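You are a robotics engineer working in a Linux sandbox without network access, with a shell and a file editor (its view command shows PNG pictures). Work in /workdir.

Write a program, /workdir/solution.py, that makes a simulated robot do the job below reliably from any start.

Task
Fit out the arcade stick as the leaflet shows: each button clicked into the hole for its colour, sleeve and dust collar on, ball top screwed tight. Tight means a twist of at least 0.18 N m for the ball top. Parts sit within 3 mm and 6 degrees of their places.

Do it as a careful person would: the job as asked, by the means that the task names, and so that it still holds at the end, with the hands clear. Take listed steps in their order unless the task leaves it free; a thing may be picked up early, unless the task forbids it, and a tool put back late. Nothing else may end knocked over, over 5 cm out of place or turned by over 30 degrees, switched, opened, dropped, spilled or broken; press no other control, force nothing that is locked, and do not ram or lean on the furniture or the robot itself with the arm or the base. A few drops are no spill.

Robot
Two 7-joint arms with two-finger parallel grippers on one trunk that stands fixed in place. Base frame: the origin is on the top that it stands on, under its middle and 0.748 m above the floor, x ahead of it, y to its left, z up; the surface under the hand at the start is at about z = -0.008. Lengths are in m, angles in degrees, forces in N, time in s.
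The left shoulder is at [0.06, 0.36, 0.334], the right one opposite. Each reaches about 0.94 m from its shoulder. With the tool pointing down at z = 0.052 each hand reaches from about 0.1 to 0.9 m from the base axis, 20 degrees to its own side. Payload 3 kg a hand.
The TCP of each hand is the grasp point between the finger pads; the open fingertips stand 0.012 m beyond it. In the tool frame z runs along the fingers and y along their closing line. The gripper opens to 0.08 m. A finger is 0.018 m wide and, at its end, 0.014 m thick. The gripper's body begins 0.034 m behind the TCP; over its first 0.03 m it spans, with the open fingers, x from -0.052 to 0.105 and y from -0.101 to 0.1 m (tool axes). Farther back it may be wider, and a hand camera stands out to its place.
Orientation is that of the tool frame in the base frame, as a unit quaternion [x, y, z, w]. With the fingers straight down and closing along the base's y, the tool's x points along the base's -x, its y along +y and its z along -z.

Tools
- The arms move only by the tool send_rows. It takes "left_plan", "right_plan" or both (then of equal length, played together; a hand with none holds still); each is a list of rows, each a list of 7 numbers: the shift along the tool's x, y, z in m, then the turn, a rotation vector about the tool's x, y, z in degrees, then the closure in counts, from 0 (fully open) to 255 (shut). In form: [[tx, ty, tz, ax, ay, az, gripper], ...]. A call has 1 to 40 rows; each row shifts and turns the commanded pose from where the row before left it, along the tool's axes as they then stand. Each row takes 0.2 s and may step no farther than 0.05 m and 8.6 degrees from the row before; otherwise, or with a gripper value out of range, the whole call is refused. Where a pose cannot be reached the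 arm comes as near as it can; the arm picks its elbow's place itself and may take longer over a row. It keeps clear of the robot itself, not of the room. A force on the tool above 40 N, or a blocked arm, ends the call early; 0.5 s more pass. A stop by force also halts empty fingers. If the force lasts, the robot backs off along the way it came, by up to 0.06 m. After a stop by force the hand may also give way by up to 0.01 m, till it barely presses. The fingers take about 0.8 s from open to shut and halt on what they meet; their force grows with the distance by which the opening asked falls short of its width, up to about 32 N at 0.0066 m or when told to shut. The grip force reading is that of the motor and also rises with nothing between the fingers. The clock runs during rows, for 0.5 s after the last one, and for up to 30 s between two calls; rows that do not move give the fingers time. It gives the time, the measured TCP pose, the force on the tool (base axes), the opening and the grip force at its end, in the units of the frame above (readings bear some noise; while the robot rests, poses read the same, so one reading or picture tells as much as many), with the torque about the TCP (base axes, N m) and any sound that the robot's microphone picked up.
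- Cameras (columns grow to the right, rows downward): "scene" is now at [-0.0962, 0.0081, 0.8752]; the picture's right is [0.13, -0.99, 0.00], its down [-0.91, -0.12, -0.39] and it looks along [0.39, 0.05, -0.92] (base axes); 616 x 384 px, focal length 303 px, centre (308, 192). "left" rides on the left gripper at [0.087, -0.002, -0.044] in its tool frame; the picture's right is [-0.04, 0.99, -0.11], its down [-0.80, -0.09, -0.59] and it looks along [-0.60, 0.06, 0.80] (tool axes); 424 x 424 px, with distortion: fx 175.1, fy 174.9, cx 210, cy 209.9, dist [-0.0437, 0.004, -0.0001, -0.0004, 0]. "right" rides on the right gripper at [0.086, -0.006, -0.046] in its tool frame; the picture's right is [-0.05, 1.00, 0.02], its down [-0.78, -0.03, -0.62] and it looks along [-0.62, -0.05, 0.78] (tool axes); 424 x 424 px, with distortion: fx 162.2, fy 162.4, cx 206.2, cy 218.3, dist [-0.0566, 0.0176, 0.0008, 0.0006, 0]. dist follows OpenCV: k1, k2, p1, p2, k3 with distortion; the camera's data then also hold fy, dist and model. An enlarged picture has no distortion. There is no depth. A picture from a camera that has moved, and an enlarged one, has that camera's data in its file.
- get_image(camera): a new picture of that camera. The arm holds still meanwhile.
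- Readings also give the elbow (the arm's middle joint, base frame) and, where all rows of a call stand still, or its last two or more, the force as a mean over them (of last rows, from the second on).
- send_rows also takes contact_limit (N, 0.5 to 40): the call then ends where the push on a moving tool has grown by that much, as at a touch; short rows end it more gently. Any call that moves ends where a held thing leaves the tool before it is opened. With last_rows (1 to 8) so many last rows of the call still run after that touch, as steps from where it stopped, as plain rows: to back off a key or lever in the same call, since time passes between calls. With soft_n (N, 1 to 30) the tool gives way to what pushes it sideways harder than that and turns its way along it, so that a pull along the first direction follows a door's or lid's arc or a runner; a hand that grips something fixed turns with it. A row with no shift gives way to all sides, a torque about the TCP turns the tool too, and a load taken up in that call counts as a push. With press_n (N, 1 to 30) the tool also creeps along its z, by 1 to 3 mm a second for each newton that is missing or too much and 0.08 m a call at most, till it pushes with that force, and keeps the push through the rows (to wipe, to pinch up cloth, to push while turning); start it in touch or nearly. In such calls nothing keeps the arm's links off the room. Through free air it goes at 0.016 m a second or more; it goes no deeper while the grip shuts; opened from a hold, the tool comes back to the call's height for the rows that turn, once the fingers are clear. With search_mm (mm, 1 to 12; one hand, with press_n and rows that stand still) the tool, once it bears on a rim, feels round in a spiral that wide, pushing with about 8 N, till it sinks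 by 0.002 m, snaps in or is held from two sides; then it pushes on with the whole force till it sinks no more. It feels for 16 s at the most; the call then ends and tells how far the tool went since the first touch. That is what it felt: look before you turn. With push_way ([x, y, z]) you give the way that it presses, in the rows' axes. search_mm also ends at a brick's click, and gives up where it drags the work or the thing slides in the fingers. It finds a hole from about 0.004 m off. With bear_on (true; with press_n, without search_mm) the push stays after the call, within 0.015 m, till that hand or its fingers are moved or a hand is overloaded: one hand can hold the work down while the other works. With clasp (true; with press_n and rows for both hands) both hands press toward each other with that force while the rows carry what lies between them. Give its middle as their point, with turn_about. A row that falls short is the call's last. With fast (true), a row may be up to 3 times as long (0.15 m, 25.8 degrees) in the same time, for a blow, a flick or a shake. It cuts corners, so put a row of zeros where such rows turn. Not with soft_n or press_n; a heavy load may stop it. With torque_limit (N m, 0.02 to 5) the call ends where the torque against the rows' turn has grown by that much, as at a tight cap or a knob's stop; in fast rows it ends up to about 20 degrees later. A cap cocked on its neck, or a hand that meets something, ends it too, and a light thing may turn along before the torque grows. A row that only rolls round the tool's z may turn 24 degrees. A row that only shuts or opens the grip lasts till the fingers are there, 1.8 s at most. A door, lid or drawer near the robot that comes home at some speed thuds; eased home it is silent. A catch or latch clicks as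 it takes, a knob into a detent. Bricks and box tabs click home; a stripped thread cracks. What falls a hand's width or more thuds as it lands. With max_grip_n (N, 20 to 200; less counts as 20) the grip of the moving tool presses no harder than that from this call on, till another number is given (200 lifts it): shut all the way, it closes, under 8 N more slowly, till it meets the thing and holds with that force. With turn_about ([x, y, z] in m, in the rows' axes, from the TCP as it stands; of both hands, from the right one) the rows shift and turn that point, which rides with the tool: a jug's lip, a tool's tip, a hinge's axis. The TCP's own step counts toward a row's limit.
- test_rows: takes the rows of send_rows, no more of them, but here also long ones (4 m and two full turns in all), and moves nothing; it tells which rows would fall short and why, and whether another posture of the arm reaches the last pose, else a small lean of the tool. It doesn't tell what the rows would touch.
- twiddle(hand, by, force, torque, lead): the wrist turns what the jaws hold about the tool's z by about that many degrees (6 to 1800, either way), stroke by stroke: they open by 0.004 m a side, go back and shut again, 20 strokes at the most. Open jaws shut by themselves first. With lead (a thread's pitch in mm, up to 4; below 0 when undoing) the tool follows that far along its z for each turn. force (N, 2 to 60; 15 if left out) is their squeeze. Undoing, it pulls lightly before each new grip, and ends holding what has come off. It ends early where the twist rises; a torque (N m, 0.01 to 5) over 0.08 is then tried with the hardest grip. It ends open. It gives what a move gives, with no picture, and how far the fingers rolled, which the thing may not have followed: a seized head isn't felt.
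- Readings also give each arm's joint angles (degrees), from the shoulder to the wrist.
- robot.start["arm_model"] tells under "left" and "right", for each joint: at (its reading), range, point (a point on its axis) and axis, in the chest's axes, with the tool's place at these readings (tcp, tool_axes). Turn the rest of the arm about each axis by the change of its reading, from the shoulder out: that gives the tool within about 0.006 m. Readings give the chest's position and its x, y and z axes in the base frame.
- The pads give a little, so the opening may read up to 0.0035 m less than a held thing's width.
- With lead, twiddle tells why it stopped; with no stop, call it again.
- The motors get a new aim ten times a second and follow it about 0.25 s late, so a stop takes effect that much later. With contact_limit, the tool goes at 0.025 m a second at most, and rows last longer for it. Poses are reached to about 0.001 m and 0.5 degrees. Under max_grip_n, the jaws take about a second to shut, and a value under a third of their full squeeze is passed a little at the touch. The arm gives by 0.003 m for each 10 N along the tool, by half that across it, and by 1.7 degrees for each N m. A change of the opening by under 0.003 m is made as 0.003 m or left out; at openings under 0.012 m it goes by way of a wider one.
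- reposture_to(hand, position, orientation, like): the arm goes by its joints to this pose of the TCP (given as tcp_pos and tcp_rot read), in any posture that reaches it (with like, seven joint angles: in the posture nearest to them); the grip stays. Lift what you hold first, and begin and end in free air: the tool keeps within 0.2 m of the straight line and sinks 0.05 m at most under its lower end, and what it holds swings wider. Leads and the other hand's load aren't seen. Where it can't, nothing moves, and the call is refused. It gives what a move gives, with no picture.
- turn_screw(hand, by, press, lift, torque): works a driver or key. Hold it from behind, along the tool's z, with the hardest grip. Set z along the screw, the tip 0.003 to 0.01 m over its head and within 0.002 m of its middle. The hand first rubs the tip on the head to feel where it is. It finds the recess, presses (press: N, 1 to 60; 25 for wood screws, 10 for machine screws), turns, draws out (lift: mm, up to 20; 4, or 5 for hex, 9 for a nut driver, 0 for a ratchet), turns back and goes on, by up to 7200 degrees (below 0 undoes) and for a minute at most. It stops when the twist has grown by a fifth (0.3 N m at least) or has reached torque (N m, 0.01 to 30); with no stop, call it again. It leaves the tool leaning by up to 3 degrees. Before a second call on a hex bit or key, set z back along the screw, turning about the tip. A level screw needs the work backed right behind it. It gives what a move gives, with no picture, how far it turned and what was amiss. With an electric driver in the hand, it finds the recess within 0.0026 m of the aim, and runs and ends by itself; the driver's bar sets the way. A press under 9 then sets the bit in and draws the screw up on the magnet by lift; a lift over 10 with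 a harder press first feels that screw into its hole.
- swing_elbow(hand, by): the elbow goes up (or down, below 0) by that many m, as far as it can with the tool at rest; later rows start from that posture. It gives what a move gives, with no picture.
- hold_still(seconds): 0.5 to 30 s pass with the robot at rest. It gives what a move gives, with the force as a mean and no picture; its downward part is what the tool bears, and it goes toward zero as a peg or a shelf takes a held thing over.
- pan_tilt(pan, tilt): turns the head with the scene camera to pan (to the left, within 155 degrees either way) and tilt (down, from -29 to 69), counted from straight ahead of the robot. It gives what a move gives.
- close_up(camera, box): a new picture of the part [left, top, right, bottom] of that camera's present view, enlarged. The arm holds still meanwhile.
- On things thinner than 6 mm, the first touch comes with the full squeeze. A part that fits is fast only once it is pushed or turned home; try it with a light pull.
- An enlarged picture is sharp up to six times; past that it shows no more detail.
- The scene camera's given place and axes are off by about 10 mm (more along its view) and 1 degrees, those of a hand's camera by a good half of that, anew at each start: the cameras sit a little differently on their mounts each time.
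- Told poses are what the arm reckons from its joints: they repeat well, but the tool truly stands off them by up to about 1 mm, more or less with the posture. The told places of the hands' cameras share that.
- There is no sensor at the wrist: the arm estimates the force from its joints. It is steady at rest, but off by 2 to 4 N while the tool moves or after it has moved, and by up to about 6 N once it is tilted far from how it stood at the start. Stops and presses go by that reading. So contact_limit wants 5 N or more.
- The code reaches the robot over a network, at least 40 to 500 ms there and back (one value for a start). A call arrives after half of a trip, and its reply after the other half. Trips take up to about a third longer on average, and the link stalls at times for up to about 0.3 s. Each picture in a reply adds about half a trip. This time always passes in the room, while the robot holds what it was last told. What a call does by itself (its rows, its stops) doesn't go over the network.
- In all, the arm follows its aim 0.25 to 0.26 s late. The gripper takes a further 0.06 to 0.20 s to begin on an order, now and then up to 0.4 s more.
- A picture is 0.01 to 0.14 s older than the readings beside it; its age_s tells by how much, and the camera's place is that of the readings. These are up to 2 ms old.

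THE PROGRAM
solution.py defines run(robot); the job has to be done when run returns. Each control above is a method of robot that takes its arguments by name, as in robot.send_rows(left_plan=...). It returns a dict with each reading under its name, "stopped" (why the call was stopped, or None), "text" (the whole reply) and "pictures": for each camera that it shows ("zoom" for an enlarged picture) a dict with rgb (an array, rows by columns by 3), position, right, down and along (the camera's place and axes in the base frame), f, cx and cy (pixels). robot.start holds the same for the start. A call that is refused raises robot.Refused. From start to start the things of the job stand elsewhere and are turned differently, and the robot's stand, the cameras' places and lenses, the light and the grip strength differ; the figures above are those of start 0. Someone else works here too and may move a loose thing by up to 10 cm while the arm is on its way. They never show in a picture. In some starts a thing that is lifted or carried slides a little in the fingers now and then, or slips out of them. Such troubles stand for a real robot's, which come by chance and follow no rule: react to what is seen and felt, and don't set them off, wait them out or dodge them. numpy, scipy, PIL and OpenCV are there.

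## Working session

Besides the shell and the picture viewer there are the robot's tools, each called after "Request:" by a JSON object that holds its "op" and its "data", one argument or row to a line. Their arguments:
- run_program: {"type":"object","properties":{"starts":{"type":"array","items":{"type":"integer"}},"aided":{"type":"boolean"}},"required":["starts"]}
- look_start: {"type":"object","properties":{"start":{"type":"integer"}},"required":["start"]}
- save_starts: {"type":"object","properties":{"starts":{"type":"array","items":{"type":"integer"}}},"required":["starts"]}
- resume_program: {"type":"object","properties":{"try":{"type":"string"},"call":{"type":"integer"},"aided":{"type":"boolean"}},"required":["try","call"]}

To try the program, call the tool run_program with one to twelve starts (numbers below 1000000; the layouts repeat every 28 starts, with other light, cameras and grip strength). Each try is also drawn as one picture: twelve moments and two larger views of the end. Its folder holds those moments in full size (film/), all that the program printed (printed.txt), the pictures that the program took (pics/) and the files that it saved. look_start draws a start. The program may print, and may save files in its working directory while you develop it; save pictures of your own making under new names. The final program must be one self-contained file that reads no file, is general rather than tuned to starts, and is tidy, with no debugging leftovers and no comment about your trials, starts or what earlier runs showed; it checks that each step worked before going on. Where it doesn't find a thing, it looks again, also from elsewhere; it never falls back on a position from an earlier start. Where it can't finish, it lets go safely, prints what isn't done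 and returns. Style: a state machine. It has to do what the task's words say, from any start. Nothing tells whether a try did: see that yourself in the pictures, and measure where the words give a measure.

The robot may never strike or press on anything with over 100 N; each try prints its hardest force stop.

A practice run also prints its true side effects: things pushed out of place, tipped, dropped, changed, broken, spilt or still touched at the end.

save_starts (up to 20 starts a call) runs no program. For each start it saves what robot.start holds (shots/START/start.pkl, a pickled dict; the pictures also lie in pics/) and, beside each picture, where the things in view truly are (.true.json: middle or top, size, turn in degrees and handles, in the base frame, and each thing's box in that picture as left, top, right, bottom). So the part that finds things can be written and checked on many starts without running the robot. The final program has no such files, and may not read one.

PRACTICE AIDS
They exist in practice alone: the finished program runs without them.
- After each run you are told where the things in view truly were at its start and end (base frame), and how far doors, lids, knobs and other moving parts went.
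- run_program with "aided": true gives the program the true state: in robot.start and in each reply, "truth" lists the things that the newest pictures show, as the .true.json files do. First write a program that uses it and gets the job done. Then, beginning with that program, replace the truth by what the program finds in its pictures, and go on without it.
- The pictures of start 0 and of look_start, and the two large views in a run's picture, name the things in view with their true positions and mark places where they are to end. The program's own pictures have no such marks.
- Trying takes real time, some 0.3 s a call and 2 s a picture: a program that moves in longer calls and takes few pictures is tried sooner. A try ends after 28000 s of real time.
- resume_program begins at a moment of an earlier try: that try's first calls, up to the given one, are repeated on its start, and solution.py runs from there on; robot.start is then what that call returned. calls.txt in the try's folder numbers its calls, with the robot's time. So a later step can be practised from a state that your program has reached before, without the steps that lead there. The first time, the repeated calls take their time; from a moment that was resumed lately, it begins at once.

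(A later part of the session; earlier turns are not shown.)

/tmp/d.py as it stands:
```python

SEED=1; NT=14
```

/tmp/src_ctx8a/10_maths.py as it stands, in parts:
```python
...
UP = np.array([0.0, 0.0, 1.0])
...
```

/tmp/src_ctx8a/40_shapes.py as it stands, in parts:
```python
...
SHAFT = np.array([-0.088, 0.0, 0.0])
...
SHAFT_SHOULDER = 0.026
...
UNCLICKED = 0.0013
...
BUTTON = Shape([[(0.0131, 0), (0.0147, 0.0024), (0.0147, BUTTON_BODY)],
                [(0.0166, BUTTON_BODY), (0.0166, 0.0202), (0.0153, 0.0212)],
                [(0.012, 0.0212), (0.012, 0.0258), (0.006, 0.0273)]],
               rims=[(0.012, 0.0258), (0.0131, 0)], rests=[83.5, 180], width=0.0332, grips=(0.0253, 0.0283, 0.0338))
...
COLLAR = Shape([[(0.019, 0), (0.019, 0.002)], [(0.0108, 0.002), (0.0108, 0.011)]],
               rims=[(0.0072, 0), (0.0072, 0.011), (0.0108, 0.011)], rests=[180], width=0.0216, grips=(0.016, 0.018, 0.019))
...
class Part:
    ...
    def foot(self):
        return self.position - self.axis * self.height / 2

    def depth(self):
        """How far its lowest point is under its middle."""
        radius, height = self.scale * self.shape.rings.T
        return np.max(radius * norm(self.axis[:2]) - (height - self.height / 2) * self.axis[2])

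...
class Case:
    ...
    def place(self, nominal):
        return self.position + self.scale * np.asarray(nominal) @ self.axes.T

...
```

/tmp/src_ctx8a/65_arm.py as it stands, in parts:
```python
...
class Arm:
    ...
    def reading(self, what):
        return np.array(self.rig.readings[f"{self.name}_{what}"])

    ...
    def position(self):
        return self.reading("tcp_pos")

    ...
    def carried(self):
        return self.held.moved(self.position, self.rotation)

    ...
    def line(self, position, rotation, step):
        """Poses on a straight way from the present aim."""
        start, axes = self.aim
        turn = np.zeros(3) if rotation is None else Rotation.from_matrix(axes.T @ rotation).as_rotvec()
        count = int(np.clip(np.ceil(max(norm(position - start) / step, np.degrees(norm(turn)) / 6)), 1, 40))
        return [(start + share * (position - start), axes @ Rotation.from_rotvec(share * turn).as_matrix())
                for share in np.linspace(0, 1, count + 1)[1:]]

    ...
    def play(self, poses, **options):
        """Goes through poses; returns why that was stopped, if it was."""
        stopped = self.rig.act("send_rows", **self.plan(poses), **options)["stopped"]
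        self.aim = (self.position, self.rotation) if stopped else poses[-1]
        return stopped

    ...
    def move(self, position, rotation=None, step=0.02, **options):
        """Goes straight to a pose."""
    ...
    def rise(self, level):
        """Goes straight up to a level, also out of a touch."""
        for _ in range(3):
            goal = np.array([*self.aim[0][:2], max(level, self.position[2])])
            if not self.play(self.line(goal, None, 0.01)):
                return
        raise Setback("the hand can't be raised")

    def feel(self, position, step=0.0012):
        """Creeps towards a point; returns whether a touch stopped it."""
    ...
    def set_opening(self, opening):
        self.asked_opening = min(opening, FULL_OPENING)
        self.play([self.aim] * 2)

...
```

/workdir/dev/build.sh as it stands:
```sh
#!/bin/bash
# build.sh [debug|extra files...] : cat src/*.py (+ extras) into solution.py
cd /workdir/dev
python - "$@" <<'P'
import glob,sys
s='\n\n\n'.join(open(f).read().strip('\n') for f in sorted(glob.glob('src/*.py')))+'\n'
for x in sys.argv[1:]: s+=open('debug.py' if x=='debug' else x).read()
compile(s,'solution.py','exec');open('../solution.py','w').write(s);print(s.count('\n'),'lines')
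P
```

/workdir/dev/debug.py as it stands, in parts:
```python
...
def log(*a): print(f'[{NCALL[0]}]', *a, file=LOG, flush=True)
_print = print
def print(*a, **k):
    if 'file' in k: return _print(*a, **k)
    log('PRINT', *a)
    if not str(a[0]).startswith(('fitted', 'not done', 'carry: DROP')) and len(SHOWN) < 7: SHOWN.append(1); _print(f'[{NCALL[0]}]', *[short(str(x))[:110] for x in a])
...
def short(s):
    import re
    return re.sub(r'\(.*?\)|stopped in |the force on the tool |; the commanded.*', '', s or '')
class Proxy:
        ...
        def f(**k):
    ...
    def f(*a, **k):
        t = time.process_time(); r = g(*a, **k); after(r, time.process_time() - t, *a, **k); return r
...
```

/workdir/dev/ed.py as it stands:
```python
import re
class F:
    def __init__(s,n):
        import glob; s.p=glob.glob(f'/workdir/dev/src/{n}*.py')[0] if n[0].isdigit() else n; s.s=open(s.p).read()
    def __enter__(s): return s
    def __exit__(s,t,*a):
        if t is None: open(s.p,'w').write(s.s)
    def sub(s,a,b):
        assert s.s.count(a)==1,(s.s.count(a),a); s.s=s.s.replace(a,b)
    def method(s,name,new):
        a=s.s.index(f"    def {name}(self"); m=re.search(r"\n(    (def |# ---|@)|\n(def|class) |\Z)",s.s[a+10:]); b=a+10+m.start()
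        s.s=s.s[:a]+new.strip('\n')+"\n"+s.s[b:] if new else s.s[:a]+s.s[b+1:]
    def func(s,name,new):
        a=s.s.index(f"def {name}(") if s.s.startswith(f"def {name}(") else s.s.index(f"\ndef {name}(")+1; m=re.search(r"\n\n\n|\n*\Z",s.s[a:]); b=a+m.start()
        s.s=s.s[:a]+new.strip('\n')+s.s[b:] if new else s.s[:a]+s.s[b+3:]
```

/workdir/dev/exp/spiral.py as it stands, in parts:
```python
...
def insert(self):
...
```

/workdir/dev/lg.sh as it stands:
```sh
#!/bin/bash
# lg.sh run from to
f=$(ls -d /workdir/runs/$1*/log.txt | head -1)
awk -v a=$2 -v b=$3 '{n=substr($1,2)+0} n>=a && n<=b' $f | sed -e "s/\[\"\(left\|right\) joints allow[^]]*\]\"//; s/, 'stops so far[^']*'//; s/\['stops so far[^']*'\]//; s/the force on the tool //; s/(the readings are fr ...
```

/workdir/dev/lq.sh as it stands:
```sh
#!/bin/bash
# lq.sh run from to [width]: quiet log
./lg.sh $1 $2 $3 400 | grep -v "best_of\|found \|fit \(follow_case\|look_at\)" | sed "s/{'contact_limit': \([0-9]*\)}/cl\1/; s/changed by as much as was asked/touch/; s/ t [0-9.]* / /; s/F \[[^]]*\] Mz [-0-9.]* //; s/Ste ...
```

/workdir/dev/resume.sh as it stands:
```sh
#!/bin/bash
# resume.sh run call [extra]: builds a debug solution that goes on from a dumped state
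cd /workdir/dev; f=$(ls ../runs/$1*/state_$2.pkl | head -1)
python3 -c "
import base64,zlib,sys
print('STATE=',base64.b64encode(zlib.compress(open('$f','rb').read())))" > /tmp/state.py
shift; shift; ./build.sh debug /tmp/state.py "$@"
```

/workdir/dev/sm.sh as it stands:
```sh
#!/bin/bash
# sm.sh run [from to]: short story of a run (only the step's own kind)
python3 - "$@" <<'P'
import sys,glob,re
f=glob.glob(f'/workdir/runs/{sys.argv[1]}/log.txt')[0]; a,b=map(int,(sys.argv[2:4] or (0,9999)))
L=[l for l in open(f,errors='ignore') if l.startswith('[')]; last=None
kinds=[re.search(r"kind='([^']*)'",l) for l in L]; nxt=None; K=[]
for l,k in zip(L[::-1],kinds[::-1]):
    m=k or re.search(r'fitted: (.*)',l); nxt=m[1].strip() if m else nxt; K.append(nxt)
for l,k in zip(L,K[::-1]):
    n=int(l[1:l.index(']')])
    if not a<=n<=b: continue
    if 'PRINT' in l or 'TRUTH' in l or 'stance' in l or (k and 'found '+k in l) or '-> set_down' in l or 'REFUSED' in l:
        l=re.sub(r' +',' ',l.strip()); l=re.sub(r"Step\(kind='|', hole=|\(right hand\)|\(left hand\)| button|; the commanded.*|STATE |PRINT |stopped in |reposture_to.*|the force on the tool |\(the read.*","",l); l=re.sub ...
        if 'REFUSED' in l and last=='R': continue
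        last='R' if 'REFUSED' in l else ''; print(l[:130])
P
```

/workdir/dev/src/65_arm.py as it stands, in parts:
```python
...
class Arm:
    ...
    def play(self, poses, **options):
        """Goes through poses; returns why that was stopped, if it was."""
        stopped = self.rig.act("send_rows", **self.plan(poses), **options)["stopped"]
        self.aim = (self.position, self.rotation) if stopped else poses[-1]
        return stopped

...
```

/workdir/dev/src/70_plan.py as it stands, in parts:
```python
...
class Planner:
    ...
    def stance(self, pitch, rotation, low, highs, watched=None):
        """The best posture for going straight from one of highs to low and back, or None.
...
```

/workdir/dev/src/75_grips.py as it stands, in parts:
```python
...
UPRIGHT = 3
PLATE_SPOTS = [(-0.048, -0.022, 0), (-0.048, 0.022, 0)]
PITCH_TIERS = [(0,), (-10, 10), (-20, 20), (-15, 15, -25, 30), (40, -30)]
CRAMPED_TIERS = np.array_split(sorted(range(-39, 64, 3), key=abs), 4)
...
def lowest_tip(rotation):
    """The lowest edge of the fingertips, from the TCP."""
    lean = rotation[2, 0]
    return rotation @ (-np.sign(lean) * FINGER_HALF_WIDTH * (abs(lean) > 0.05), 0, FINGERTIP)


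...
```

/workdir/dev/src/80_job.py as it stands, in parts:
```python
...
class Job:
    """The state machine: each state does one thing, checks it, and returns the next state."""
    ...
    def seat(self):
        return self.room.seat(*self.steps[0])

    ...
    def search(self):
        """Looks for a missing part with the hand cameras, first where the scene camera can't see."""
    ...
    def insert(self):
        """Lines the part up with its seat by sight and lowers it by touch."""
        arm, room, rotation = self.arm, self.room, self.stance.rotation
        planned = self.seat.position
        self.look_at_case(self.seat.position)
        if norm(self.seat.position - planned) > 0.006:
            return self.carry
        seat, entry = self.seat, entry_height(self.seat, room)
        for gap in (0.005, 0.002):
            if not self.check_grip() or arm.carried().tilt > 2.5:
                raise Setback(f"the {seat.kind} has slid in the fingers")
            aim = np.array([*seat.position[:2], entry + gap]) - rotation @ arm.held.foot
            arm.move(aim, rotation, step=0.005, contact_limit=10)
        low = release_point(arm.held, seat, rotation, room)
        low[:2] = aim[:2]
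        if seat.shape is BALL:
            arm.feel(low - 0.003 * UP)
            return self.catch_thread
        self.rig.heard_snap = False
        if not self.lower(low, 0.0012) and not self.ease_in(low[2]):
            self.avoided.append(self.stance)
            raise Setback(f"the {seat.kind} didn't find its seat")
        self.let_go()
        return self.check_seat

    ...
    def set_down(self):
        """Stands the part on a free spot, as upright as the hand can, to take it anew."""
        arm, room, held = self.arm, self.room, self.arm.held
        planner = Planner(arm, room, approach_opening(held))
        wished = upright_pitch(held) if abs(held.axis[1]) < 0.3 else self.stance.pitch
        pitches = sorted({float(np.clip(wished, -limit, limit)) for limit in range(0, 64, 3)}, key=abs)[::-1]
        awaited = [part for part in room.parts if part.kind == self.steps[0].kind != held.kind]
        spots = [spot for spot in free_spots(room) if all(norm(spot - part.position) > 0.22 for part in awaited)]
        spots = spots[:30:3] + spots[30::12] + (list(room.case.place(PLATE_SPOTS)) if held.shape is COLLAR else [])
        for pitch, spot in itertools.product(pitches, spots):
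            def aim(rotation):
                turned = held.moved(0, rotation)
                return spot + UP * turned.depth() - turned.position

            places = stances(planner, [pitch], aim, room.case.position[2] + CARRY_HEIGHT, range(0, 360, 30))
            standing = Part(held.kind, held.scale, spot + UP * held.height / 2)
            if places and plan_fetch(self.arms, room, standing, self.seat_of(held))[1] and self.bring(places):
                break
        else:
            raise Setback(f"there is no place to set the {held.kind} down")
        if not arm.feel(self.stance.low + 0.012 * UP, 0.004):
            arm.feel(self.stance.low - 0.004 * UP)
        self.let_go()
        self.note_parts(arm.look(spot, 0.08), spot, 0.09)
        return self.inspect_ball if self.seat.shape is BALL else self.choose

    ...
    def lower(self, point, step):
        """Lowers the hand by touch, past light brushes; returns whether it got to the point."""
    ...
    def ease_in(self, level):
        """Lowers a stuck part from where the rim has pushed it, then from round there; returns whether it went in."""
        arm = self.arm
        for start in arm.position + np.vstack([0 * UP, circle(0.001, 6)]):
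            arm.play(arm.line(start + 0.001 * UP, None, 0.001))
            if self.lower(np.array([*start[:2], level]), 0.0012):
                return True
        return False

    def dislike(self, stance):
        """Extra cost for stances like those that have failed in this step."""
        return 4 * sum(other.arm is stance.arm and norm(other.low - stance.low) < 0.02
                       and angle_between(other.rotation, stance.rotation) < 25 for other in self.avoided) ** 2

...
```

```bash
cd /workdir/dev; grep -h " N\b" ../runs/039_start75/log.txt | cut -c1-200 | head -3; cat > /tmp/e.py <<'E'
import sys; sys.path.insert(0,'/workdir/dev')
from ed import F
with F('80') as f:
    f.sub('''        if not self.lower(low, 0.0012) and not self.ease_in(low[2]):
''','''        ease = self.ease_in if seat.shape is BUTTON else self.ease_on
        if not self.lower(low, 0.0012) and not ease(low[2]):
''')
    f.sub('Lowers a stuck part from where','Lowers a stuck button from where')
    f.sub('''    def dislike(self, stance):''','''    def ease_on(self, level):
        """Has the hand feel a stuck sleeve or collar onto the shaft and pushes it down; returns whether it is on."""
        arm, shoulder = self.arm, self.room.case.place(SHAFT + SHAFT_SHOULDER * UP)
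        for _ in range(3):
            arm.play([arm.aim] * 3, press_n=6, search_mm=3, push_way=(-UP @ arm.rotation).tolist())
            if arm.carried().foot[2] < shoulder[2] - 0.003:
                arm.play(arm.line(np.array([*arm.position[:2], level]), None, 0.0012), contact_limit=20)
                return True
        return False

    def dislike(self, stance):''')
with F('65') as f:
    f.sub('if stopped else poses[-1]','if stopped or "press_n" in options else poses[-1]')
E
python /tmp/e.py; ./sm.sh 039_start27 470 720 | grep -v TRUTH | head -50
```

```text
[164]    . send l 3  t 222.9 [320.  114.2  68.5] F [ 2.4 -0.5  2.4] Mz -0.08 op 0.0  row 3 : passed its limit at 49 N  ['heard: snap']
[473] fitted: sleeve
[474] stance collarNone) right cost 6.9 pitch 0 yaw -90 [ 520 -115 10]
[479] found collar [ 520 -114 -0.8] tilt 0.0 s 0.85 err [-0. -0.6 -0.8] truetilt 0
[487] carry: stopped : the held thing left the tool
[502] found collar [ 511 -110 -0.3] tilt 179 s 0.90 err [-0.2 -0.4 -0.3] truetilt 180
[503] stance collarNone) left cost 113 pitch -30 yaw 45 [ 510 -111 13]
[509] found collar [ 512 -108 -0.1] tilt 180 s 0.90 err [ 0.7 1.3 -0.1] truetilt 180
[515] -> set_down cpu 0.0
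[526] found collar [297 71 48] tilt 179 s 0.88 err [ 0.5 -0.4 -0.3] truetilt 180
[527] stance collarNone) left cost 108 pitch -35 yaw -105 [298 73 63]
[548] found collar [297 72 49] tilt 179 s 0.89 err [0.6 0.1 0.2] truetilt 180
[561] stance collarNone) left cost 108 pitch -35 yaw -75 [297 74 63]
[567] found collar [298 71 49] tilt 179 s 0.60 err [ 1.5 -0.8 0.2] truetilt 180
[573] -> set_down cpu 0.0
[588] found collar [294 64 48] tilt 179 s 0.88
[589] stance collarNone) left cost 108 pitch -35 yaw -75 [293 66 63]
[611] found collar [294 65 49] tilt 180 s 0.89
[625] stance collarNone) right cost 108 pitch -35 yaw -90 [294 67 63]
[646] found collar [294 65 49] tilt 180 s 0.89
[658] stance collarNone) left cost 108 pitch -35 yaw -105 [295 67 63]
[679] found collar [294 65 49] tilt 180 s 0.89
[691] stance collarNone) left cost 108 pitch -35 yaw -75 [293 67 63]
[698] found collar [298 65 49] tilt 0.0 s 0.58
[702] stance collarNone) right cost 6.5 pitch 0 yaw 90 [298 65 60]
[706] found collar [293 64 48] tilt 179 s 0.82
[707] stance collarNone) right cost 109 pitch -35 yaw 30 [291 62 63]
[712] found collar [293 65 48] tilt 179 s 0.90
[718] -> set_down cpu 0.0
```

```bash
cd /workdir/dev; cat > /tmp/e.py <<'E'
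import sys; sys.path.insert(0,'/workdir/dev')
from ed import F
with F('80') as f:
    f.sub('''        """Stands the part on a free spot, as upright as the hand can, to take it anew."""
''','''        """Stands the part on a free spot, as upright as the hand can, to take it anew.

        To right an overturned collar the hand has to lie so flat that it lets go a little above the top.
        """
''')
    f.sub('range(0, 64, 3)}, key=abs)[::-1]\n','range(0, 85, 3)}, key=abs)[::-1]\n        lift = 0.032 * (held.shape is COLLAR and wished > 90)\n')
    f.sub('''        spots = spots[:30:3] + spots[30::12] + (list(room.case.place(PLATE_SPOTS)) if held.shape is COLLAR else [])
        for pitch, spot in itertools.product(pitches, spots):''','''        for pitch, spot in itertools.product(pitches, spots[:30:3] + spots[30::12]):''')
    f.sub('spot + UP * turned.depth() - turned.position','spot + UP * (turned.depth() + lift) - turned.position')
    f.sub('arm.feel(self.stance.low - 0.004 * UP)','arm.feel(self.stance.low - 0.004 * UP * (not lift))')
with F('75') as f:
    f.sub('PLATE_SPOTS = [(-0.048, -0.022, 0), (-0.048, 0.022, 0)]\n','')
E
python /tmp/e.py; ls ../runs/039_start27/state_50*; grep -c REFUSED <(./lg.sh 039_start27 0 502); ./resume.sh 039_start27 502
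```

```text
../runs/039_start27/state_502.pkl
0
2231 lines
```

Request:
{"op": "resume_program", "data": {
  "try": "039_start27",
  "call": 502,
  "aided": true
}}

```text
start 27: the program ran to its end; ended at 925 s after 141 calls; force stops 0; side effects: none; picture: runs/042_start27/film.png
truly, at the start (base frame, m): arcade stick case middle [0.297, 0.015, 0.036], turned -89.0 degrees; shaft sleeve middle [0.47, -0.045, 0.007], turned -11.0 degrees; dust collar middle [0.52, -0.114, 0.0], turned -179.0 degrees; red arcade button middle [0.459, 0.136, 0.008], turned 75.0 degrees; blue arcade button middle [0.113, -0.018, 0.008], turned -91.0 degrees; green arcade button middle [0.175, 0.225, 0.008], turned -12.0 degrees; yellow arcade button middle [0.331, -0.197, 0.008], turned 45.0 degrees; green arcade button middle [0.39, -0.154, 0.008], turned -42.0 degrees; yellow arcade button middle [0.494, -0.247, 0.008], turned 155.0 degrees; red arcade button middle [0.17, 0.078, 0.008], turned -80.0 degrees; blue arcade button middle [0.432, -0.049, 0.008], turned 99.0 degrees; ball top middle [0.432, 0.041, 0.011], turned -156.0 degrees; arcade stick leaflet middle [0.603, 0.138, 0.125], turned -89.0 degrees; dust filter middle [0.4, -0.334, -0.001], turned -89.0 degrees; white fan middle [0.433, -0.423, 0.002], turned -112.0 degrees; thumb nut middle [0.43, -0.49, 0.001], turned 111.0 degrees
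truly, at the end (base frame, m): arcade stick case middle [0.297, 0.015, 0.036], turned -89.0 degrees; shaft sleeve middle [0.295, 0.101, 0.056], turned -10.0 degrees; dust collar middle [0.295, 0.101, 0.049], turned 104.0 degrees; red arcade button middle [0.315, 0.017, 0.039], turned -1.0 degrees; blue arcade button middle [0.279, -0.094, 0.039], turned -88.0 degrees; green arcade button middle [0.274, 0.021, 0.039], turned -34.0 degrees; yellow arcade button middle [0.32, -0.098, 0.039], turned 51.0 degrees; green arcade button middle [0.33, -0.06, 0.039], turned -52.0 degrees; yellow arcade button middle [0.288, -0.017, 0.039], turned 165.0 degrees; red arcade button middle [0.289, -0.056, 0.039], turned 142.0 degrees; blue arcade button middle [0.329, -0.021, 0.039], turned 34.0 degrees; ball top middle [0.295, 0.101, 0.085], turned 107.0 degrees; second window handle middle [0.794, -0.155, 0.531], turned to 0.0 degrees (shut 0.0, open 90.0)
truly, parts that move: second window sash turns from 0 (shut) to 80 (open) degrees: 0 at the start, 0 to 0 on the way, 0 at the end; second window handle turns from 0 (shut) to 90 (open) degrees: 0 at the start, 0 to 0 on the way, 0 at the end
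left [] real 587 s cpu 9
```

```bash
cd /workdir/dev; ./lq.sh 042_start27 502 560 170 | grep -v "fit check_grip" | head -64
```

```text
[503] -> approach cpu 1.6
[503] stance 'collar', hole=None) left cost 113.4 pitch -30 yaw 45 [ 510.4 -111.8 13.7]
[504] . repo l 0 [534.1 184.2 437.2] op 0.0 [ 20 -6 -3 110 8 83 29] 
[505] . repo l 0 [549.9 59. 279.1] op 0.0 [ 48 15 -19 106 9 72 54] 
[506] . repo l 0 [515.7 -45.4 148.9] op 0.0 [ 76 36 -35 102 9 62 79] 
[507] . repo l 0 [ 509.9 -111.3 99.2] op 0.0 [ 95 53 -49 100 11 47 95] 
[508] . send l 2 [ 509.9 -111.3 99.1] op 0.0517 
[510] -> grasp cpu 0.3
[511] . send l 11 cl10 [ 511.9 -110.6 46.2] op 0.0517 
[512] . send l 11 cl6 [ 511.1 -110.6 13.6] op 0.0517 
[513] . send l 2 [ 511. -110.6 13.4] op 0.0347 
[514] . send l 8 [ 511. -109.9 99.2] op 0.0347 
[514] -> carry cpu 0.0
[515] -> set_down cpu 0.0
[516] . repo l 0 [ 489.5 -117.9 93.5] op 0.0347 [ 88 51 -37 94 -13 59 60] 
[517] . repo l 0 [ 491.4 -134. 124.8] op 0.0347 [ 84 51 -29 87 -33 71 21] 
[518] . repo l 0 [ 490.9 -152.2 105.1] op 0.0347 [ 78 55 -17 82 -54 79 -10] 
[519] . repo l 0 [ 489.6 -185.6 98.7] op 0.0347 [ 73 60 -6 78 -73 86 -43] 
[521] . send l 11 cl6 [ 489.3 -185.9 54.9] op 0.0347 
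[522] . send l 10 cl6 [ 489.1 -185.9 43.1] op 0.0347 
[523] . send l 2 [ 489.1 -185.9 43.2] op 0.0427 
[524] . send l 6 [ 489.2 -185. 98.4] op 0.0427 
[525] -> choose cpu 1.2
[526] . repo l 0 [574.3 -25.7 238.9] op 0.0427 [ 53 36 -1 88 -52 89 -30] 
[527] . repo l 0 [568.8 122.6 370.5] op 0.0427 [ 32 13 4 97 -30 93 -17] 
[528] . repo l 0 [498.5 226.3 483.6] op 0.0427 [ 12 -11 8 106 -9 96 -4] 
[529] . repo l 0 [450.6 279.8 549.5] op 0.0427 [ -8 -28 14 114 7 93 5] 
[530] -> approach cpu 1.0
[530] stance 'collar', hole=None) right cost 5.7 pitch 0 yaw 15 [ 473.5 -191.8 10.8]
[531] . repo r 0 [ 538.8 -247.9 316.6] op 0.0 [ -1 -9 15 130 0 58 9] 
[532] . repo r 0 [ 473.7 -192.1 98.6] op 0.0 [ 3 11 18 147 -8 22 13] 
[533] . send r 2 [ 473.6 -192.2 98.6] op 0.0349 
[535] -> grasp cpu 0.2
[536] . send r 12 cl10 [ 472.5 -191.6 44. ] op 0.0349 
[537] . send r 11 cl6 [ 473.3 -191.9 10.7] op 0.0349 
[538] . send r 2 [ 473.4 -191.9 10.8] op 0.0203 
[539] . send r 8 [ 472. -192.3 99. ] op 0.0203 
[539] -> carry cpu 0.0
[541] . send r 2 [ 471.2 -192.6 122. ] op 0.0203 
[542] . send r 18 [295.1 101.9 121.4] op 0.0203 
[543] -> insert cpu 0.3
[543] stance 'collar', hole=None) right cost 3.6 pitch 0 yaw 20 [296. 101.2 61. ]
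[546] . send r 5 cl10 [295.9 101.3 98.8] op 0.0203 
[548] . send r 1 cl10 [296.4 101.3 95.7] op 0.0203 
[549] . send r 29 cl6 [296.2 101.4 60.6] op 0.0203 
[550] . send r 2 [296.2 101.4 60.6] op 0.0284 
[551] . send r 7 [295.6 101.1 121.8] op 0.0284 
[551] -> check_seat cpu 0.1
[552] fit is_seated collar [295.4 101.2 48.6] tilt 0.3 s 0.74 err [-0.6 0.2 -0.4] truetilt 0 moved [ 0.2 -0.1 -0.6]
[552] -> tick_off cpu 0.0
[552] PRINT fitted: collar
[552] -> choose cpu 0.0
[553] -> approach cpu 0.8
[553] stance 'ball top', hole=None) right cost 2.6 pitch 0 yaw -15 [432.6 40.9 13. ]
[554] . repo r 0 [433. 40.4 98.6] op 0.0284 [ 32 23 14 128 -10 31 69] 
[555] . send r 2 [432.9 40.7 98.6] op 0.0484 
[557] -> grasp cpu 0.2
[558] . send r 12 cl10 [432.1 40.8 43.2] op 0.0484 
[559] . send r 11 cl6 [432.4 40.6 12.6] op 0.0484 
[560] . send r 2 [432.4 40.5 12.6] op 0.0317 
```

```bash
cd /workdir/dev
cat > t_snap.py <<'E'
import glob,re,os,sys
for d in sorted(glob.glob('/workdir/runs/'+sys.argv[1])):
    if not os.path.exists(d+'/log.txt') or os.path.getsize(d+'/log.txt')>2e7: continue
    L=[l for l in open(d+'/log.txt',errors='ignore') if '. send' in l]; o=[]
    for a,b in zip(L,L[1:]):
        if 'snap' in b:
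            m=re.search(r'limit at (\d+) N',b); o.append('%.0f'%float(re.search(r'F \[([^\]]*)\]',a)[1].split()[2])+('>'+m[1] if m else ''))
    if len(o)>3: print(d[14:],*o)
E
python t_snap.py '03[459]*'; ./build.sh debug
```

```text
034_start0 22 16 23 19 -2 14 21 19
034_start10 15 18 13 23 19>40 17 7 13
034_start25 19 20 23 10>40 15 14 22 19
034_start4 21 23 18 24 21 22 21 11
035_start1 22 22 16 24 20 24 17 27
035_start13 16 16 15 22 18 17 17 21
035_start14 18 15 18 17 19 18>44 16 16
035_start15 18 19 16 20 20 18 16 16
035_start2 14 18 19 24 14 10 17 22
035_start21 14 20 18 17 19 19 13 14
035_start23 19 19 20 21 15 17 18 12
035_start5 19 16 17 21 17 20 18 20
039_start16 19 20 19 22 17 17 18
039_start17 14 23 21 17 21 19 20 13
039_start18 19 22 19 20 14>70 14 21 14
039_start20 21 24 22 20 16 20 19 20
039_start24 19 23 23 22 19 13 22 16
039_start26 18 17 17 22 16 19 20 24
039_start27 20 19 18 20 23 11 18 11
039_start75 19 18 15>49 21 14 23 18 19
2230 lines
```

Request:
{"op": "run_program", "data": {
  "starts": [16,18,3,5,6,7],
  "aided": true
}}

```text
start 16: the program ran to its end; ended at 920 s after 557 calls; force stops 0; side effects: none; picture: runs/043_start16/film.png
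truly, at the start (base frame, m): arcade stick case middle [0.297, 0.099, 0.034], turned -89.0 degrees; shaft sleeve middle [0.285, -0.184, 0.006], turned 87.0 degrees; dust collar middle [0.445, -0.177, -0.001], turned 69.0 degrees; blue arcade button middle [0.46, -0.086, 0.007], turned -132.0 degrees; green arcade button middle [0.18, 0.07, 0.007], turned 114.0 degrees; red arcade button middle [0.092, 0.136, 0.007], turned 63.0 degrees; yellow arcade button middle [0.454, 0.17, 0.007], turned 116.0 degrees; red arcade button middle [0.452, 0.105, 0.007], turned -28.0 degrees; blue arcade button middle [0.186, -0.141, 0.007], turned -128.0 degrees; green arcade button middle [0.529, -0.097, 0.007], turned 34.0 degrees; ball top middle [0.389, 0.311, 0.01], turned -70.0 degrees; arcade stick leaflet middle [0.609, 0.209, 0.122], turned -90.0 degrees; dust filter middle [0.408, -0.292, -0.002], turned -103.0 degrees; white fan middle [0.404, -0.375, 0.001], turned -91.0 degrees; speed knob middle [0.478, -0.443, 0.002], turned 70.0 degrees; dust filter middle [0.314, -0.288, -0.002], turned -88.0 degrees
truly, at the end (base frame, m): arcade stick case middle [0.297, 0.098, 0.034], turned -89.0 degrees; shaft sleeve middle [0.296, 0.183, 0.054], turned 88.0 degrees; dust collar middle [0.296, 0.182, 0.047], turned 27.0 degrees; blue arcade button middle [0.316, 0.101, 0.037], turned -120.0 degrees; green arcade button middle [0.279, -0.007, 0.037], turned 114.0 degrees; yellow arcade button middle [0.275, 0.105, 0.037], turned -84.0 degrees; red arcade button middle [0.288, 0.068, 0.037], turned 102.0 degrees; yellow arcade button middle [0.329, 0.025, 0.037], turned -173.0 degrees; red arcade button middle [0.32, -0.011, 0.037], turned -27.0 degrees; blue arcade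 button middle [0.289, 0.029, 0.037], turned -104.0 degrees; green arcade button middle [0.329, 0.064, 0.037], turned 94.0 degrees; ball top middle [0.296, 0.183, 0.082], turned 1.0 degrees
[420] grasp: row 8 : the held thing left the tool
left [] real 798 s cpu 70

start 18: the program ran to its end; ended at 863 s after 529 calls; force stops 1, the hardest at 82 N; side effects: none; picture: runs/043_start18/film.png
truly, at the start (base frame, m): arcade stick case middle [0.307, 0.049, 0.04], turned -92.0 degrees; dust collar middle [0.544, -0.071, 0.002], turned 46.0 degrees; red arcade button middle [0.403, -0.173, 0.01], turned 132.0 degrees; blue arcade button middle [0.258, 0.304, 0.01], turned -147.0 degrees; green arcade button middle [0.378, 0.258, 0.01], turned 50.0 degrees; yellow arcade button middle [0.279, -0.2, 0.01], turned -103.0 degrees; green arcade button middle [0.154, 0.04, 0.01], turned 175.0 degrees; yellow arcade button middle [0.349, -0.256, 0.01], turned -160.0 degrees; red arcade button middle [0.44, 0.063, 0.01], turned -6.0 degrees; blue arcade button middle [0.435, -0.095, 0.01], turned -54.0 degrees; ball top middle [0.099, 0.183, 0.013], turned 36.0 degrees; arcade stick leaflet middle [0.597, 0.224, 0.123], turned -92.0 degrees; dust filter middle [0.42, -0.32, 0.0], turned -93.0 degrees; white fan middle [0.445, -0.412, 0.004], turned -130.0 degrees; dust filter middle [0.333, -0.322, 0.0], turned -86.0 degrees; white fan middle [0.337, -0.404, 0.004], turned -87.0 degrees
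truly, at the end (base frame, m): arcade stick case middle [0.307, 0.049, 0.04], turned -92.0 degrees; shaft sleeve middle [0.31, 0.141, 0.062], turned 9.0 degrees; dust collar middle [0.31, 0.141, 0.054], turned 40.0 degrees; red arcade button middle [0.293, -0.025, 0.043], turned 86.0 degrees; blue arcade button middle [0.28, -0.064, 0.043], turned -121.0 degrees; green arcade button middle [0.337, -0.032, 0.043], turned 24.0 degrees; yellow arcade button middle [0.295, 0.016, 0.043], turned -2.0 degrees; green arcade button middle [0.283, 0.058, 0.043], turned 120.0 degrees; yellow arcade button middle [0.323, -0.071, 0.043], turned -160.0 degrees; red arcade button middle [0.326, 0.051, 0.043], turned 83.0 degrees; blue arcade button middle [0.338, 0.009, 0.043], turned -133.0 degrees; ball top middle [0.31, 0.141, 0.092], turned 43.0 degrees
left [] real 728 s cpu 58

start 3: the program ran to its end; ended at 813 s after 532 calls; force stops 3, the hardest at 45 N; side effects: none; picture: runs/043_start3/film.png
truly, at the start (base frame, m): arcade stick case middle [0.311, 0.057, 0.038], turned -101.0 degrees; shaft sleeve middle [0.126, 0.171, 0.007], turned 100.0 degrees; dust collar middle [0.47, 0.132, -0.001], turned 45.0 degrees; red arcade button middle [0.12, 0.031, 0.008], turned -16.0 degrees; blue arcade button middle [0.161, -0.023, 0.008], turned 110.0 degrees; green arcade button middle [0.416, 0.237, 0.008], turned 36.0 degrees; yellow arcade button middle [0.46, -0.133, 0.008], turned -176.0 degrees; green arcade button middle [0.415, -0.26, 0.008], turned 162.0 degrees; yellow arcade button middle [0.077, -0.059, 0.008], turned -99.0 degrees; red arcade button middle [0.29, -0.208, 0.008], turned 152.0 degrees; blue arcade button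 middle [0.307, 0.263, 0.008], turned -151.0 degrees; ball top middle [0.429, -0.053, 0.011], turned -14.0 degrees; arcade stick leaflet middle [0.619, 0.051, 0.12], turned -91.0 degrees; dust filter middle [0.384, -0.335, -0.003], turned -90.0 degrees; white fan middle [0.378, -0.423, 0.001], turned -64.0 degrees; thumb nut middle [0.411, -0.472, 0.0], turned 128.0 degrees
truly, at the end (base frame, m): arcade stick case middle [0.311, 0.057, 0.038], turned -101.0 degrees; shaft sleeve middle [0.329, 0.148, 0.06], turned 104.0 degrees; dust collar middle [0.328, 0.148, 0.052], turned 51.0 degrees; red arcade button middle [0.287, -0.016, 0.041], turned 32.0 degrees; blue arcade button middle [0.268, -0.053, 0.041], turned 114.0 degrees; green arcade button middle [0.329, -0.029, 0.041], turned 32.0 degrees; yellow arcade button middle [0.311, -0.067, 0.041], turned -176.0 degrees; green arcade button middle [0.289, 0.068, 0.041], turned -144.0 degrees; yellow arcade button middle [0.295, 0.025, 0.041], turned -6.0 degrees; red arcade button middle [0.331, 0.055, 0.041], turned 143.0 degrees; blue arcade button middle [0.337, 0.012, 0.041], turned -147.0 degrees; ball top middle [0.328, 0.148, 0.091], turned -61.0 degrees; second window handle middle [0.782, -0.174, 0.53], turned to 0.0 degrees (shut 0.0, open 90.0); second window sash middle [0.848, -0.283, 0.743], turned to 0.0 degrees (shut 0.0, open 80.0)
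truly, parts that move: second window sash turns from 0 (shut) to 80 (open) degrees: 0 at the start, 0 to 0 on the way, 0 at the end; second window handle turns from 0 (shut) to 90 (open) degrees: 0 at the start, 0 to 0 on the way, 0 at the end
[216] grasp: the fingers didn't get the blue button
left [] real 718 s cpu 63

start 5: the program ran to its end; ended at 945 s after 538 calls; force stops 0; side effects: none; picture: runs/043_start5/film.png
truly, at the start (base frame, m): arcade stick case middle [0.229, -0.016, 0.035], turned -106.0 degrees; shaft sleeve middle [0.379, 0.02, 0.008], turned -27.0 degrees; dust collar middle [0.37, -0.248, 0.001], turned 151.0 degrees; red arcade button middle [0.422, 0.154, 0.008], turned 155.0 degrees; blue arcade button middle [0.4, 0.068, 0.008], turned 123.0 degrees; green arcade button middle [0.213, -0.212, 0.008], turned -89.0 degrees; yellow arcade button middle [0.415, -0.037, 0.008], turned -176.0 degrees; green arcade button middle [0.438, -0.154, 0.008], turned -32.0 degrees; yellow arcade button middle [0.531, -0.153, 0.008], turned -93.0 degrees; red arcade button middle [0.128, -0.162, 0.008], turned -138.0 degrees; blue arcade button middle [0.317, 0.255, 0.008], turned -166.0 degrees; ball top middle [0.351, 0.182, 0.011], turned 1.0 degrees; arcade stick leaflet middle [0.603, 0.154, 0.127], turned -104.0 degrees; dust filter middle [0.35, -0.366, 0.0], turned -100.0 degrees; white fan middle [0.39, -0.452, 0.003], turned -141.0 degrees
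truly, at the end (base frame, m): arcade stick case middle [0.229, -0.016, 0.035], turned -106.0 degrees; shaft sleeve middle [0.252, 0.062, 0.054], turned -27.0 degrees; dust collar middle [0.251, 0.062, 0.047], turned 151.0 degrees; red arcade button middle [0.246, -0.019, 0.037], turned 64.0 degrees; blue arcade button middle [0.248, -0.058, 0.037], turned 164.0 degrees; green arcade button middle [0.21, -0.004, 0.037], turned -29.0 degrees; yellow arcade button middle [0.218, -0.125, 0.037], turned -176.0 degrees; green arcade button middle [0.237, -0.094, 0.037], turned 8.0 degrees; yellow arcade button middle [0.211, -0.042, 0.037], turned -93.0 degrees; red arcade button middle [0.201, -0.078, 0.037], turned 171.0 degrees; blue arcade button middle [0.181, -0.109, 0.037], turned 110.0 degrees; ball top middle [0.251, 0.063, 0.081], turned -60.0 degrees; second window handle middle [0.764, -0.242, 0.532], turned to 0.0 degrees (shut 0.0, open 90.0); second window sash middle [0.824, -0.354, 0.745], turned to 0.0 degrees (shut 0.0, open 80.0)
truly, parts that move: second window sash turns from 0 (shut) to 80 (open) degrees: 0 at the start, 0 to 0 on the way, 0 at the end; second window handle turns from 0 (shut) to 90 (open) degrees: 0 at the start, 0 to 0 on the way, 0 at the end
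[288] insert: the red button has slid in the fingers
left [] real 825 s cpu 71

start 6: the program ran to its end; ended at 806 s after 528 calls; force stops 0; side effects: none; picture: runs/043_start6/film.png
truly, at the start (base frame, m): arcade stick case middle [0.327, 0.036, 0.037], turned -102.0 degrees; dust collar middle [0.574, -0.076, 0.003], turned 129.0 degrees; red arcade button middle [0.234, -0.204, 0.01], turned -12.0 degrees; yellow arcade button middle [0.493, 0.045, 0.01], turned -59.0 degrees; green arcade button middle [0.179, 0.022, 0.01], turned 6.0 degrees; blue arcade button middle [0.292, 0.222, 0.01], turned -165.0 degrees; green arcade button middle [0.44, -0.222, 0.01], turned -175.0 degrees; blue arcade button middle [0.481, -0.009, 0.01], turned 38.0 degrees; red arcade button middle [0.288, -0.17, 0.01], turned 105.0 degrees; yellow arcade button middle [0.218, 0.272, 0.01], turned -92.0 degrees; ball top middle [0.45, 0.371, 0.013], turned -22.0 degrees; arcade stick leaflet middle [0.599, 0.269, 0.124], turned -95.0 degrees; dust filter middle [0.415, -0.308, 0.001], turned -78.0 degrees; white fan middle [0.402, -0.384, 0.005], turned -95.0 degrees; thumb nut middle [0.443, -0.439, 0.003], turned 51.0 degrees; dust filter middle [0.321, -0.292, 0.001], turned -111.0 degrees
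truly, at the end (base frame, m): arcade stick case middle [0.326, 0.037, 0.037], turned -101.0 degrees; shaft sleeve middle [0.343, 0.119, 0.057], turned -10.0 degrees; dust collar middle [0.343, 0.12, 0.05], turned 130.0 degrees; red arcade button middle [0.345, 0.035, 0.04], turned 47.0 degrees; yellow arcade button middle [0.286, -0.062, 0.04], turned 26.0 degrees; green arcade button middle [0.306, 0.048, 0.04], turned -48.0 degrees; blue arcade button middle [0.324, -0.074, 0.04], turned -168.0 degrees; green arcade button middle [0.342, -0.041, 0.04], turned -177.0 degrees; blue arcade button middle [0.311, 0.009, 0.04], turned 53.0 degrees; red arcade button middle [0.304, -0.028, 0.04], turned 111.0 degrees; yellow arcade button middle [0.349, -0.004, 0.04], turned -12.0 degrees; ball top middle [0.343, 0.119, 0.085], turned -152.0 degrees
[82] insert: the case isn't where it was
[162] insert: the yellow button has slid in the fingers
left [] real 748 s cpu 57

start 7: the program ran to its end; ended at 837 s after 529 calls; force stops 1, the hardest at 52 N; side effects: none; picture: runs/043_start7/film.png
truly, at the start (base frame, m): arcade stick case middle [0.345, 0.166, 0.039], turned -91.0 degrees; dust collar middle [0.478, 0.007, 0.0], turned 149.0 degrees; red arcade button middle [0.505, 0.084, 0.009], turned -161.0 degrees; yellow arcade button middle [0.541, -0.009, 0.009], turned -4.0 degrees; green arcade button middle [0.496, -0.073, 0.009], turned 105.0 degrees; blue arcade button middle [0.49, 0.268, 0.009], turned -124.0 degrees; green arcade button middle [0.512, 0.172, 0.009], turned -12.0 degrees; blue arcade button middle [0.305, -0.043, 0.009], turned -74.0 degrees; red arcade button middle [0.206, -0.08, 0.009], turned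 144.0 degrees; yellow arcade button middle [0.159, 0.148, 0.009], turned -145.0 degrees; ball top middle [0.181, 0.068, 0.011], turned -33.0 degrees; arcade stick leaflet middle [0.671, 0.25, 0.117], turned -98.0 degrees; dust filter middle [0.396, -0.218, -0.002], turned -89.0 degrees
truly, at the end (base frame, m): arcade stick case middle [0.345, 0.166, 0.039], turned -91.0 degrees; shaft sleeve middle [0.347, 0.261, 0.061], turned -171.0 degrees; dust collar middle [0.348, 0.261, 0.054], turned 144.0 degrees; red arcade button middle [0.366, 0.168, 0.042], turned -80.0 degrees; yellow arcade button middle [0.379, 0.126, 0.042], turned 61.0 degrees; green arcade button middle [0.378, 0.083, 0.042], turned 95.0 degrees; blue arcade button middle [0.365, 0.042, 0.042], turned -129.0 degrees; green arcade button middle [0.321, 0.174, 0.042], turned -37.0 degrees; blue arcade button middle [0.334, 0.132, 0.042], turned -126.0 degrees; red arcade button middle [0.333, 0.089, 0.042], turned 79.0 degrees; yellow arcade button middle [0.32, 0.048, 0.042], turned -125.0 degrees; ball top middle [0.347, 0.261, 0.093], turned -73.0 degrees
truly, parts that move: second window sash turns from 0 (shut) to 80 (open) degrees: 0 at the start, 0 to 0 on the way, 0 at the end
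left [] real 766 s cpu 69
```

```bash
cd /workdir/dev; python t_snap.py '043*'; grep -h "passed its limit" ../runs/043*/log.txt | cut -c1-190; n=$(grep "passed its limit" ../runs/043_start18/log.txt | sed 's/\[\([0-9]*\)\].*/\1/'); ./lg.sh 043_start18 $((n-10)) $((n+2)) 170 | grep "send\|stance"; ls exp/e2*.py; grep -l snap exp/*.py
```

```text
043_start16 18 20 19 25 19 18 18 12
043_start18 18 20 20 22 14>82 16 18 16
043_start3 3>45 19 19 20 14 21>40 15>40 2
043_start5 21 14 18 20 16 21 18 17
043_start6 21 17 18 16 22 17 19 18
043_start7 18 26 26 19 18 2>52 16 22
[247]    . send r 3  t 367.3 [279.6 -65.3  69.9] F [-1.3 -1.6  0.9] Mz -0.05 op 0.0  row 3 : passed its limit at 82 N  ['heard: snap']
[93]    . send r 3  t 136.3 [309.9 -66.9  67.7] F [-0.7 -0.1 -1.1] Mz 0.0 op 0.0003  row 3 : passed its limit at 45 N  ['heard: snap']
[313]    . send l 3  t 406.6 [286.5 -15.8  67.6] F [0.4 0.5 0.5] Mz 0.0 op 0.0  row 3 : passed its limit at 40 N  ['heard: snap']
[351]    . send l 3  t 455.8 [294.7  26.4  67.4] F [1.1 0.7 0.2] Mz -0.12 op 0.0  row 3 : passed its limit at 40 N  ['heard: snap']
[274]    . send l 3  t 373.1 [331.8  90.   69.3] F [ 1.2 -0.6 -0.7] Mz 0.14 op 0.0  row 3 : passed its limit at 52 N  ['heard: snap']
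[237] . send r 4 t 356.0 [280.8 -64.7 103.6] F [-0.5 0.4 -0.2] Mz -0.22 op 0.041 
[239] . send r 2 t 357.9 [280.5 -64.6 103.6] F [-0.4 -0.1 0.2] Mz -0.15 op 0.0 
[240] . send r 1 t 358.9 [280.6 -64.8 103.5] F [-0.7 -0.6 2.3] Mz -0.02 op 0.0 
[241] . send r 1 t 359.9 [280.4 -64.7 96.5] F [-0.2 -0.5 1.3] Mz 0.16 op 0.0 
[243] . send r 5 {'contact_limit': 10} t 361.8 [279.9 -64.1 74.1] F [ 0.8 -0.4 2.3] Mz 0.24 op 0.0 
[244] . send r 4 {'contact_limit': 6} t 363.3 [279.8 -64.6 70.6] F [-0.2 -2. 1.6] Mz 0.23 op 0.0 
[245] . send r 3 t 364.6 [280. -64.7 70.3] F [-1.3 -1.8 7.8] Mz 0.12 op 0.0 
[246] . send r 3 t 365.9 [280.1 -64.5 70.2] F [-1.9 -3.6 14.4] Mz 0.14 op 0.0 
[247] . send r 3 t 367.3 [279.6 -65.3 69.9] F [-1.3 -1.6 0.9] Mz -0.05 op 0.0 row 3 : passed its limit at 82 N ['heard: snap']
[248] . send r 3 t 369.1 [279.6 -65.2 95.2] F [-0.6 -0.3 0.4] Mz -0.13 op 0.0 
exp/e2.py
exp/e20.py
exp/e21.py
exp/e22.py
exp/e23.py
exp/e24.py
exp/e25.py
exp/e26.py
exp/e27.py
exp/e28.py
exp/e29.py
exp/e22.py
```

```bash
cd /workdir/dev; cat exp/e22.py | head -40; ls ../runs/043_start18/state_2[2-5]*; grep -c REFUSED <(./lg.sh 043_start18 0 240); ./lq.sh 043_start18 226 238 150
```

```text
import numpy as np, re
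def run(robot):
    h='right'
    def go(dz,n=1,op=0,**k):
        return robot.send_rows(**{h+'_plan':[[0,0,dz,0,0,0,255*(1-op/0.08)]]*n},**k)
    def tell(r): 
        m=re.search(r'limit at (\d+)',r['stopped'] or '')
        return f"z {r[h+'_tcp_pos'][2]*1e3:.1f} F {r[h+'_contact_force'][2]} op {r[h+'_opening']} {'STOP '+m.group(1) if m else ''} {'snap' if 'snap' in r['text'] else ''}"
    go(-0.003); go(0,op=0.02); go(0.001,3,op=0.02)
    for i in range(6): print(tell(go(0.0007,2,op=0.02)))
    r=go(-0.004,5,op=0.02)
    for op in (0,0.008,0.015,0.02):
        r=go(0,op=op)
        for n in (4,3):
            r=go((r[h+'_tcp_pos'][2]-0.0677-0.018)/3,3,op=op)
            r=go((r[h+'_tcp_pos'][2]-0.0677-0.018)/3,3,op=op)
            r=go(0.027/n,n,op=op); print(op,n,tell(r))
            r=go(-0.005,4,op=op)
../runs/043_start18/state_226.pkl
../runs/043_start18/state_248.pkl
0
[226] . send r 7 [258.8 302.9 103.2] op 0.033 
[226] -> carry cpu 0.0
[227] fit check_grip blue button [258.8 302.8 90.2] tilt 0.1 s 0.87 err [ 0.8 -1.2 0.2] truetilt 0 moved [ 0.3 -0.1 0.7]
[227] fit check_grip blue button [258.9 302.7 90.3] tilt 1.2 s 0.87 err [ 0.9 -1.3 0.3] truetilt 0 moved [ 0.5 -0.1 0.6]
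[228] . send r 19 [280.4 -64.6 104. ] op 0.033 
[229] -> insert cpu 0.3
[229] stance 'blue button', hole=7) right cost 3.3 pitch 0 yaw 160 [280.3 -64.7 66.2]
[231] fit check_grip blue button [280.6 -64.4 91.6] tilt 0.4 s 0.92 err [ 0.6 -0.4 1.6] truetilt 0 moved [ 0.1 -0.3 -0.6]
[231] fit check_grip blue button [280.8 -64.5 91.8] tilt 0.9 s 0.91 err [ 0.8 -0.5 1.8] truetilt 0 moved [ 0.3 -0.3 -0.8]
[232] . send r 5 cl10 [280. -64.8 80. ] op 0.033 
[233] fit check_grip blue button [280.4 -64.6 67.8] tilt 0.3 s 0.86 err [ 0.4 -0.6 1.8] truetilt 0 moved [ 0.2 -0.1 -0.1]
[233] fit check_grip blue button [280.6 -64.7 67.8] tilt 1.1 s 0.86 err [ 0.6 -0.7 1.8] truetilt 0 moved [ 0.3 -0.1 -0.2]
[234] . send r 1 cl10 [280. -64.6 77.3] op 0.033 
[235] . send r 9 cl6 [279.8 -65. 66.4] op 0.033 
[236] . send r 2 [279.8 -65. 66.4] op 0.041 
[237] . send r 4 [280.8 -64.7 103.6] op 0.041 
[237] -> check_seat cpu 0.2
[238] fit is_seated blue button [280.3 -64.6 45.3] tilt 0.7 s 0.79 err [ 0.3 -0.6 1.3] truetilt 0 moved [ 0.4 -0.1 0.9]
[238] -> press cpu 0.0
```

```bash
cd /workdir/dev; cat > exp/snap.py <<'E'

# ---- DEV: snap statistics
import re
def press(self):
    arm, rng = self.arm, np.random.default_rng(SEED); k = self.seat.scale
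    crown = self.seat.position + UP * (self.seat.height / 2 + UNCLICKED); R = self.stance.rotation
    top = crown - lowest_tip(R); flange = top - .0061 * k * UP
    def push(step, n):
        self.rig.heard_snap = False; o = []
        for _ in range(14):
            s = arm.play(arm.line(arm.aim[0] - step * n * UP, None, step * 1.01)); m = re.search(r'limit at (\d+)', s or '')
            o.append('%.1f/%.0f' % ((arm.position[2] - flange[2]) * 1e3, arm.reading('contact_force')[2]) + ('>' + m[1] if m else ''))
            if s or self.rig.heard_snap: break
        return o + ['snap'] * self.rig.heard_snap
    def onto_flange():
        arm.rise(top[2] + .003); arm.set_opening(.024 * k + .004); arm.move(flange + .003 * UP, R, .003); arm.feel(flange - .005 * UP); return arm.position[2]
    for trial in range(NT):
        how = HOW[trial % len(HOW)]
        if how == 'a':
            arm.set_opening(0); arm.move(top + .003 * UP, R, .005); arm.feel(top - .001 * UP); o = push(rng.choice([.0004, .0005, .0006]), 3)
        else:
            z = onto_flange(); arm.move(np.array([*top[:2], z + .0022])); arm.set_opening(0); o = ['%.1f' % ((z - flange[2]) * 1e3), arm.opening] + push(rng.choice([.0004, .0005, .0006]), 3)
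        z = onto_flange(); arm.set_opening(0); p = []
        for _ in range(8):
            s = arm.play(arm.line(arm.aim[0] + .0016 * UP, None, .0009)); p.append('%.1f/%.0f' % ((arm.position[2] - flange[2]) * 1e3, arm.reading('contact_force')[2]))
            if s or arm.position[2] > z + .003: break
        _print(how, *o[-LAST:], '| %.1f' % ((z - flange[2]) * 1e3), *p[-LAST:], arm.opening, short(s))
        arm.set_opening(.024 * k + .006); arm.rise(top[2] + .008)
    return None
Job.press = press
E
printf '\nSEED=1; NT=6; HOW="aab"; LAST=9\n' > /tmp/d.py; ./resume.sh 043_start18 226 exp/snap.py /tmp/d.py
```

```text
2263 lines
```

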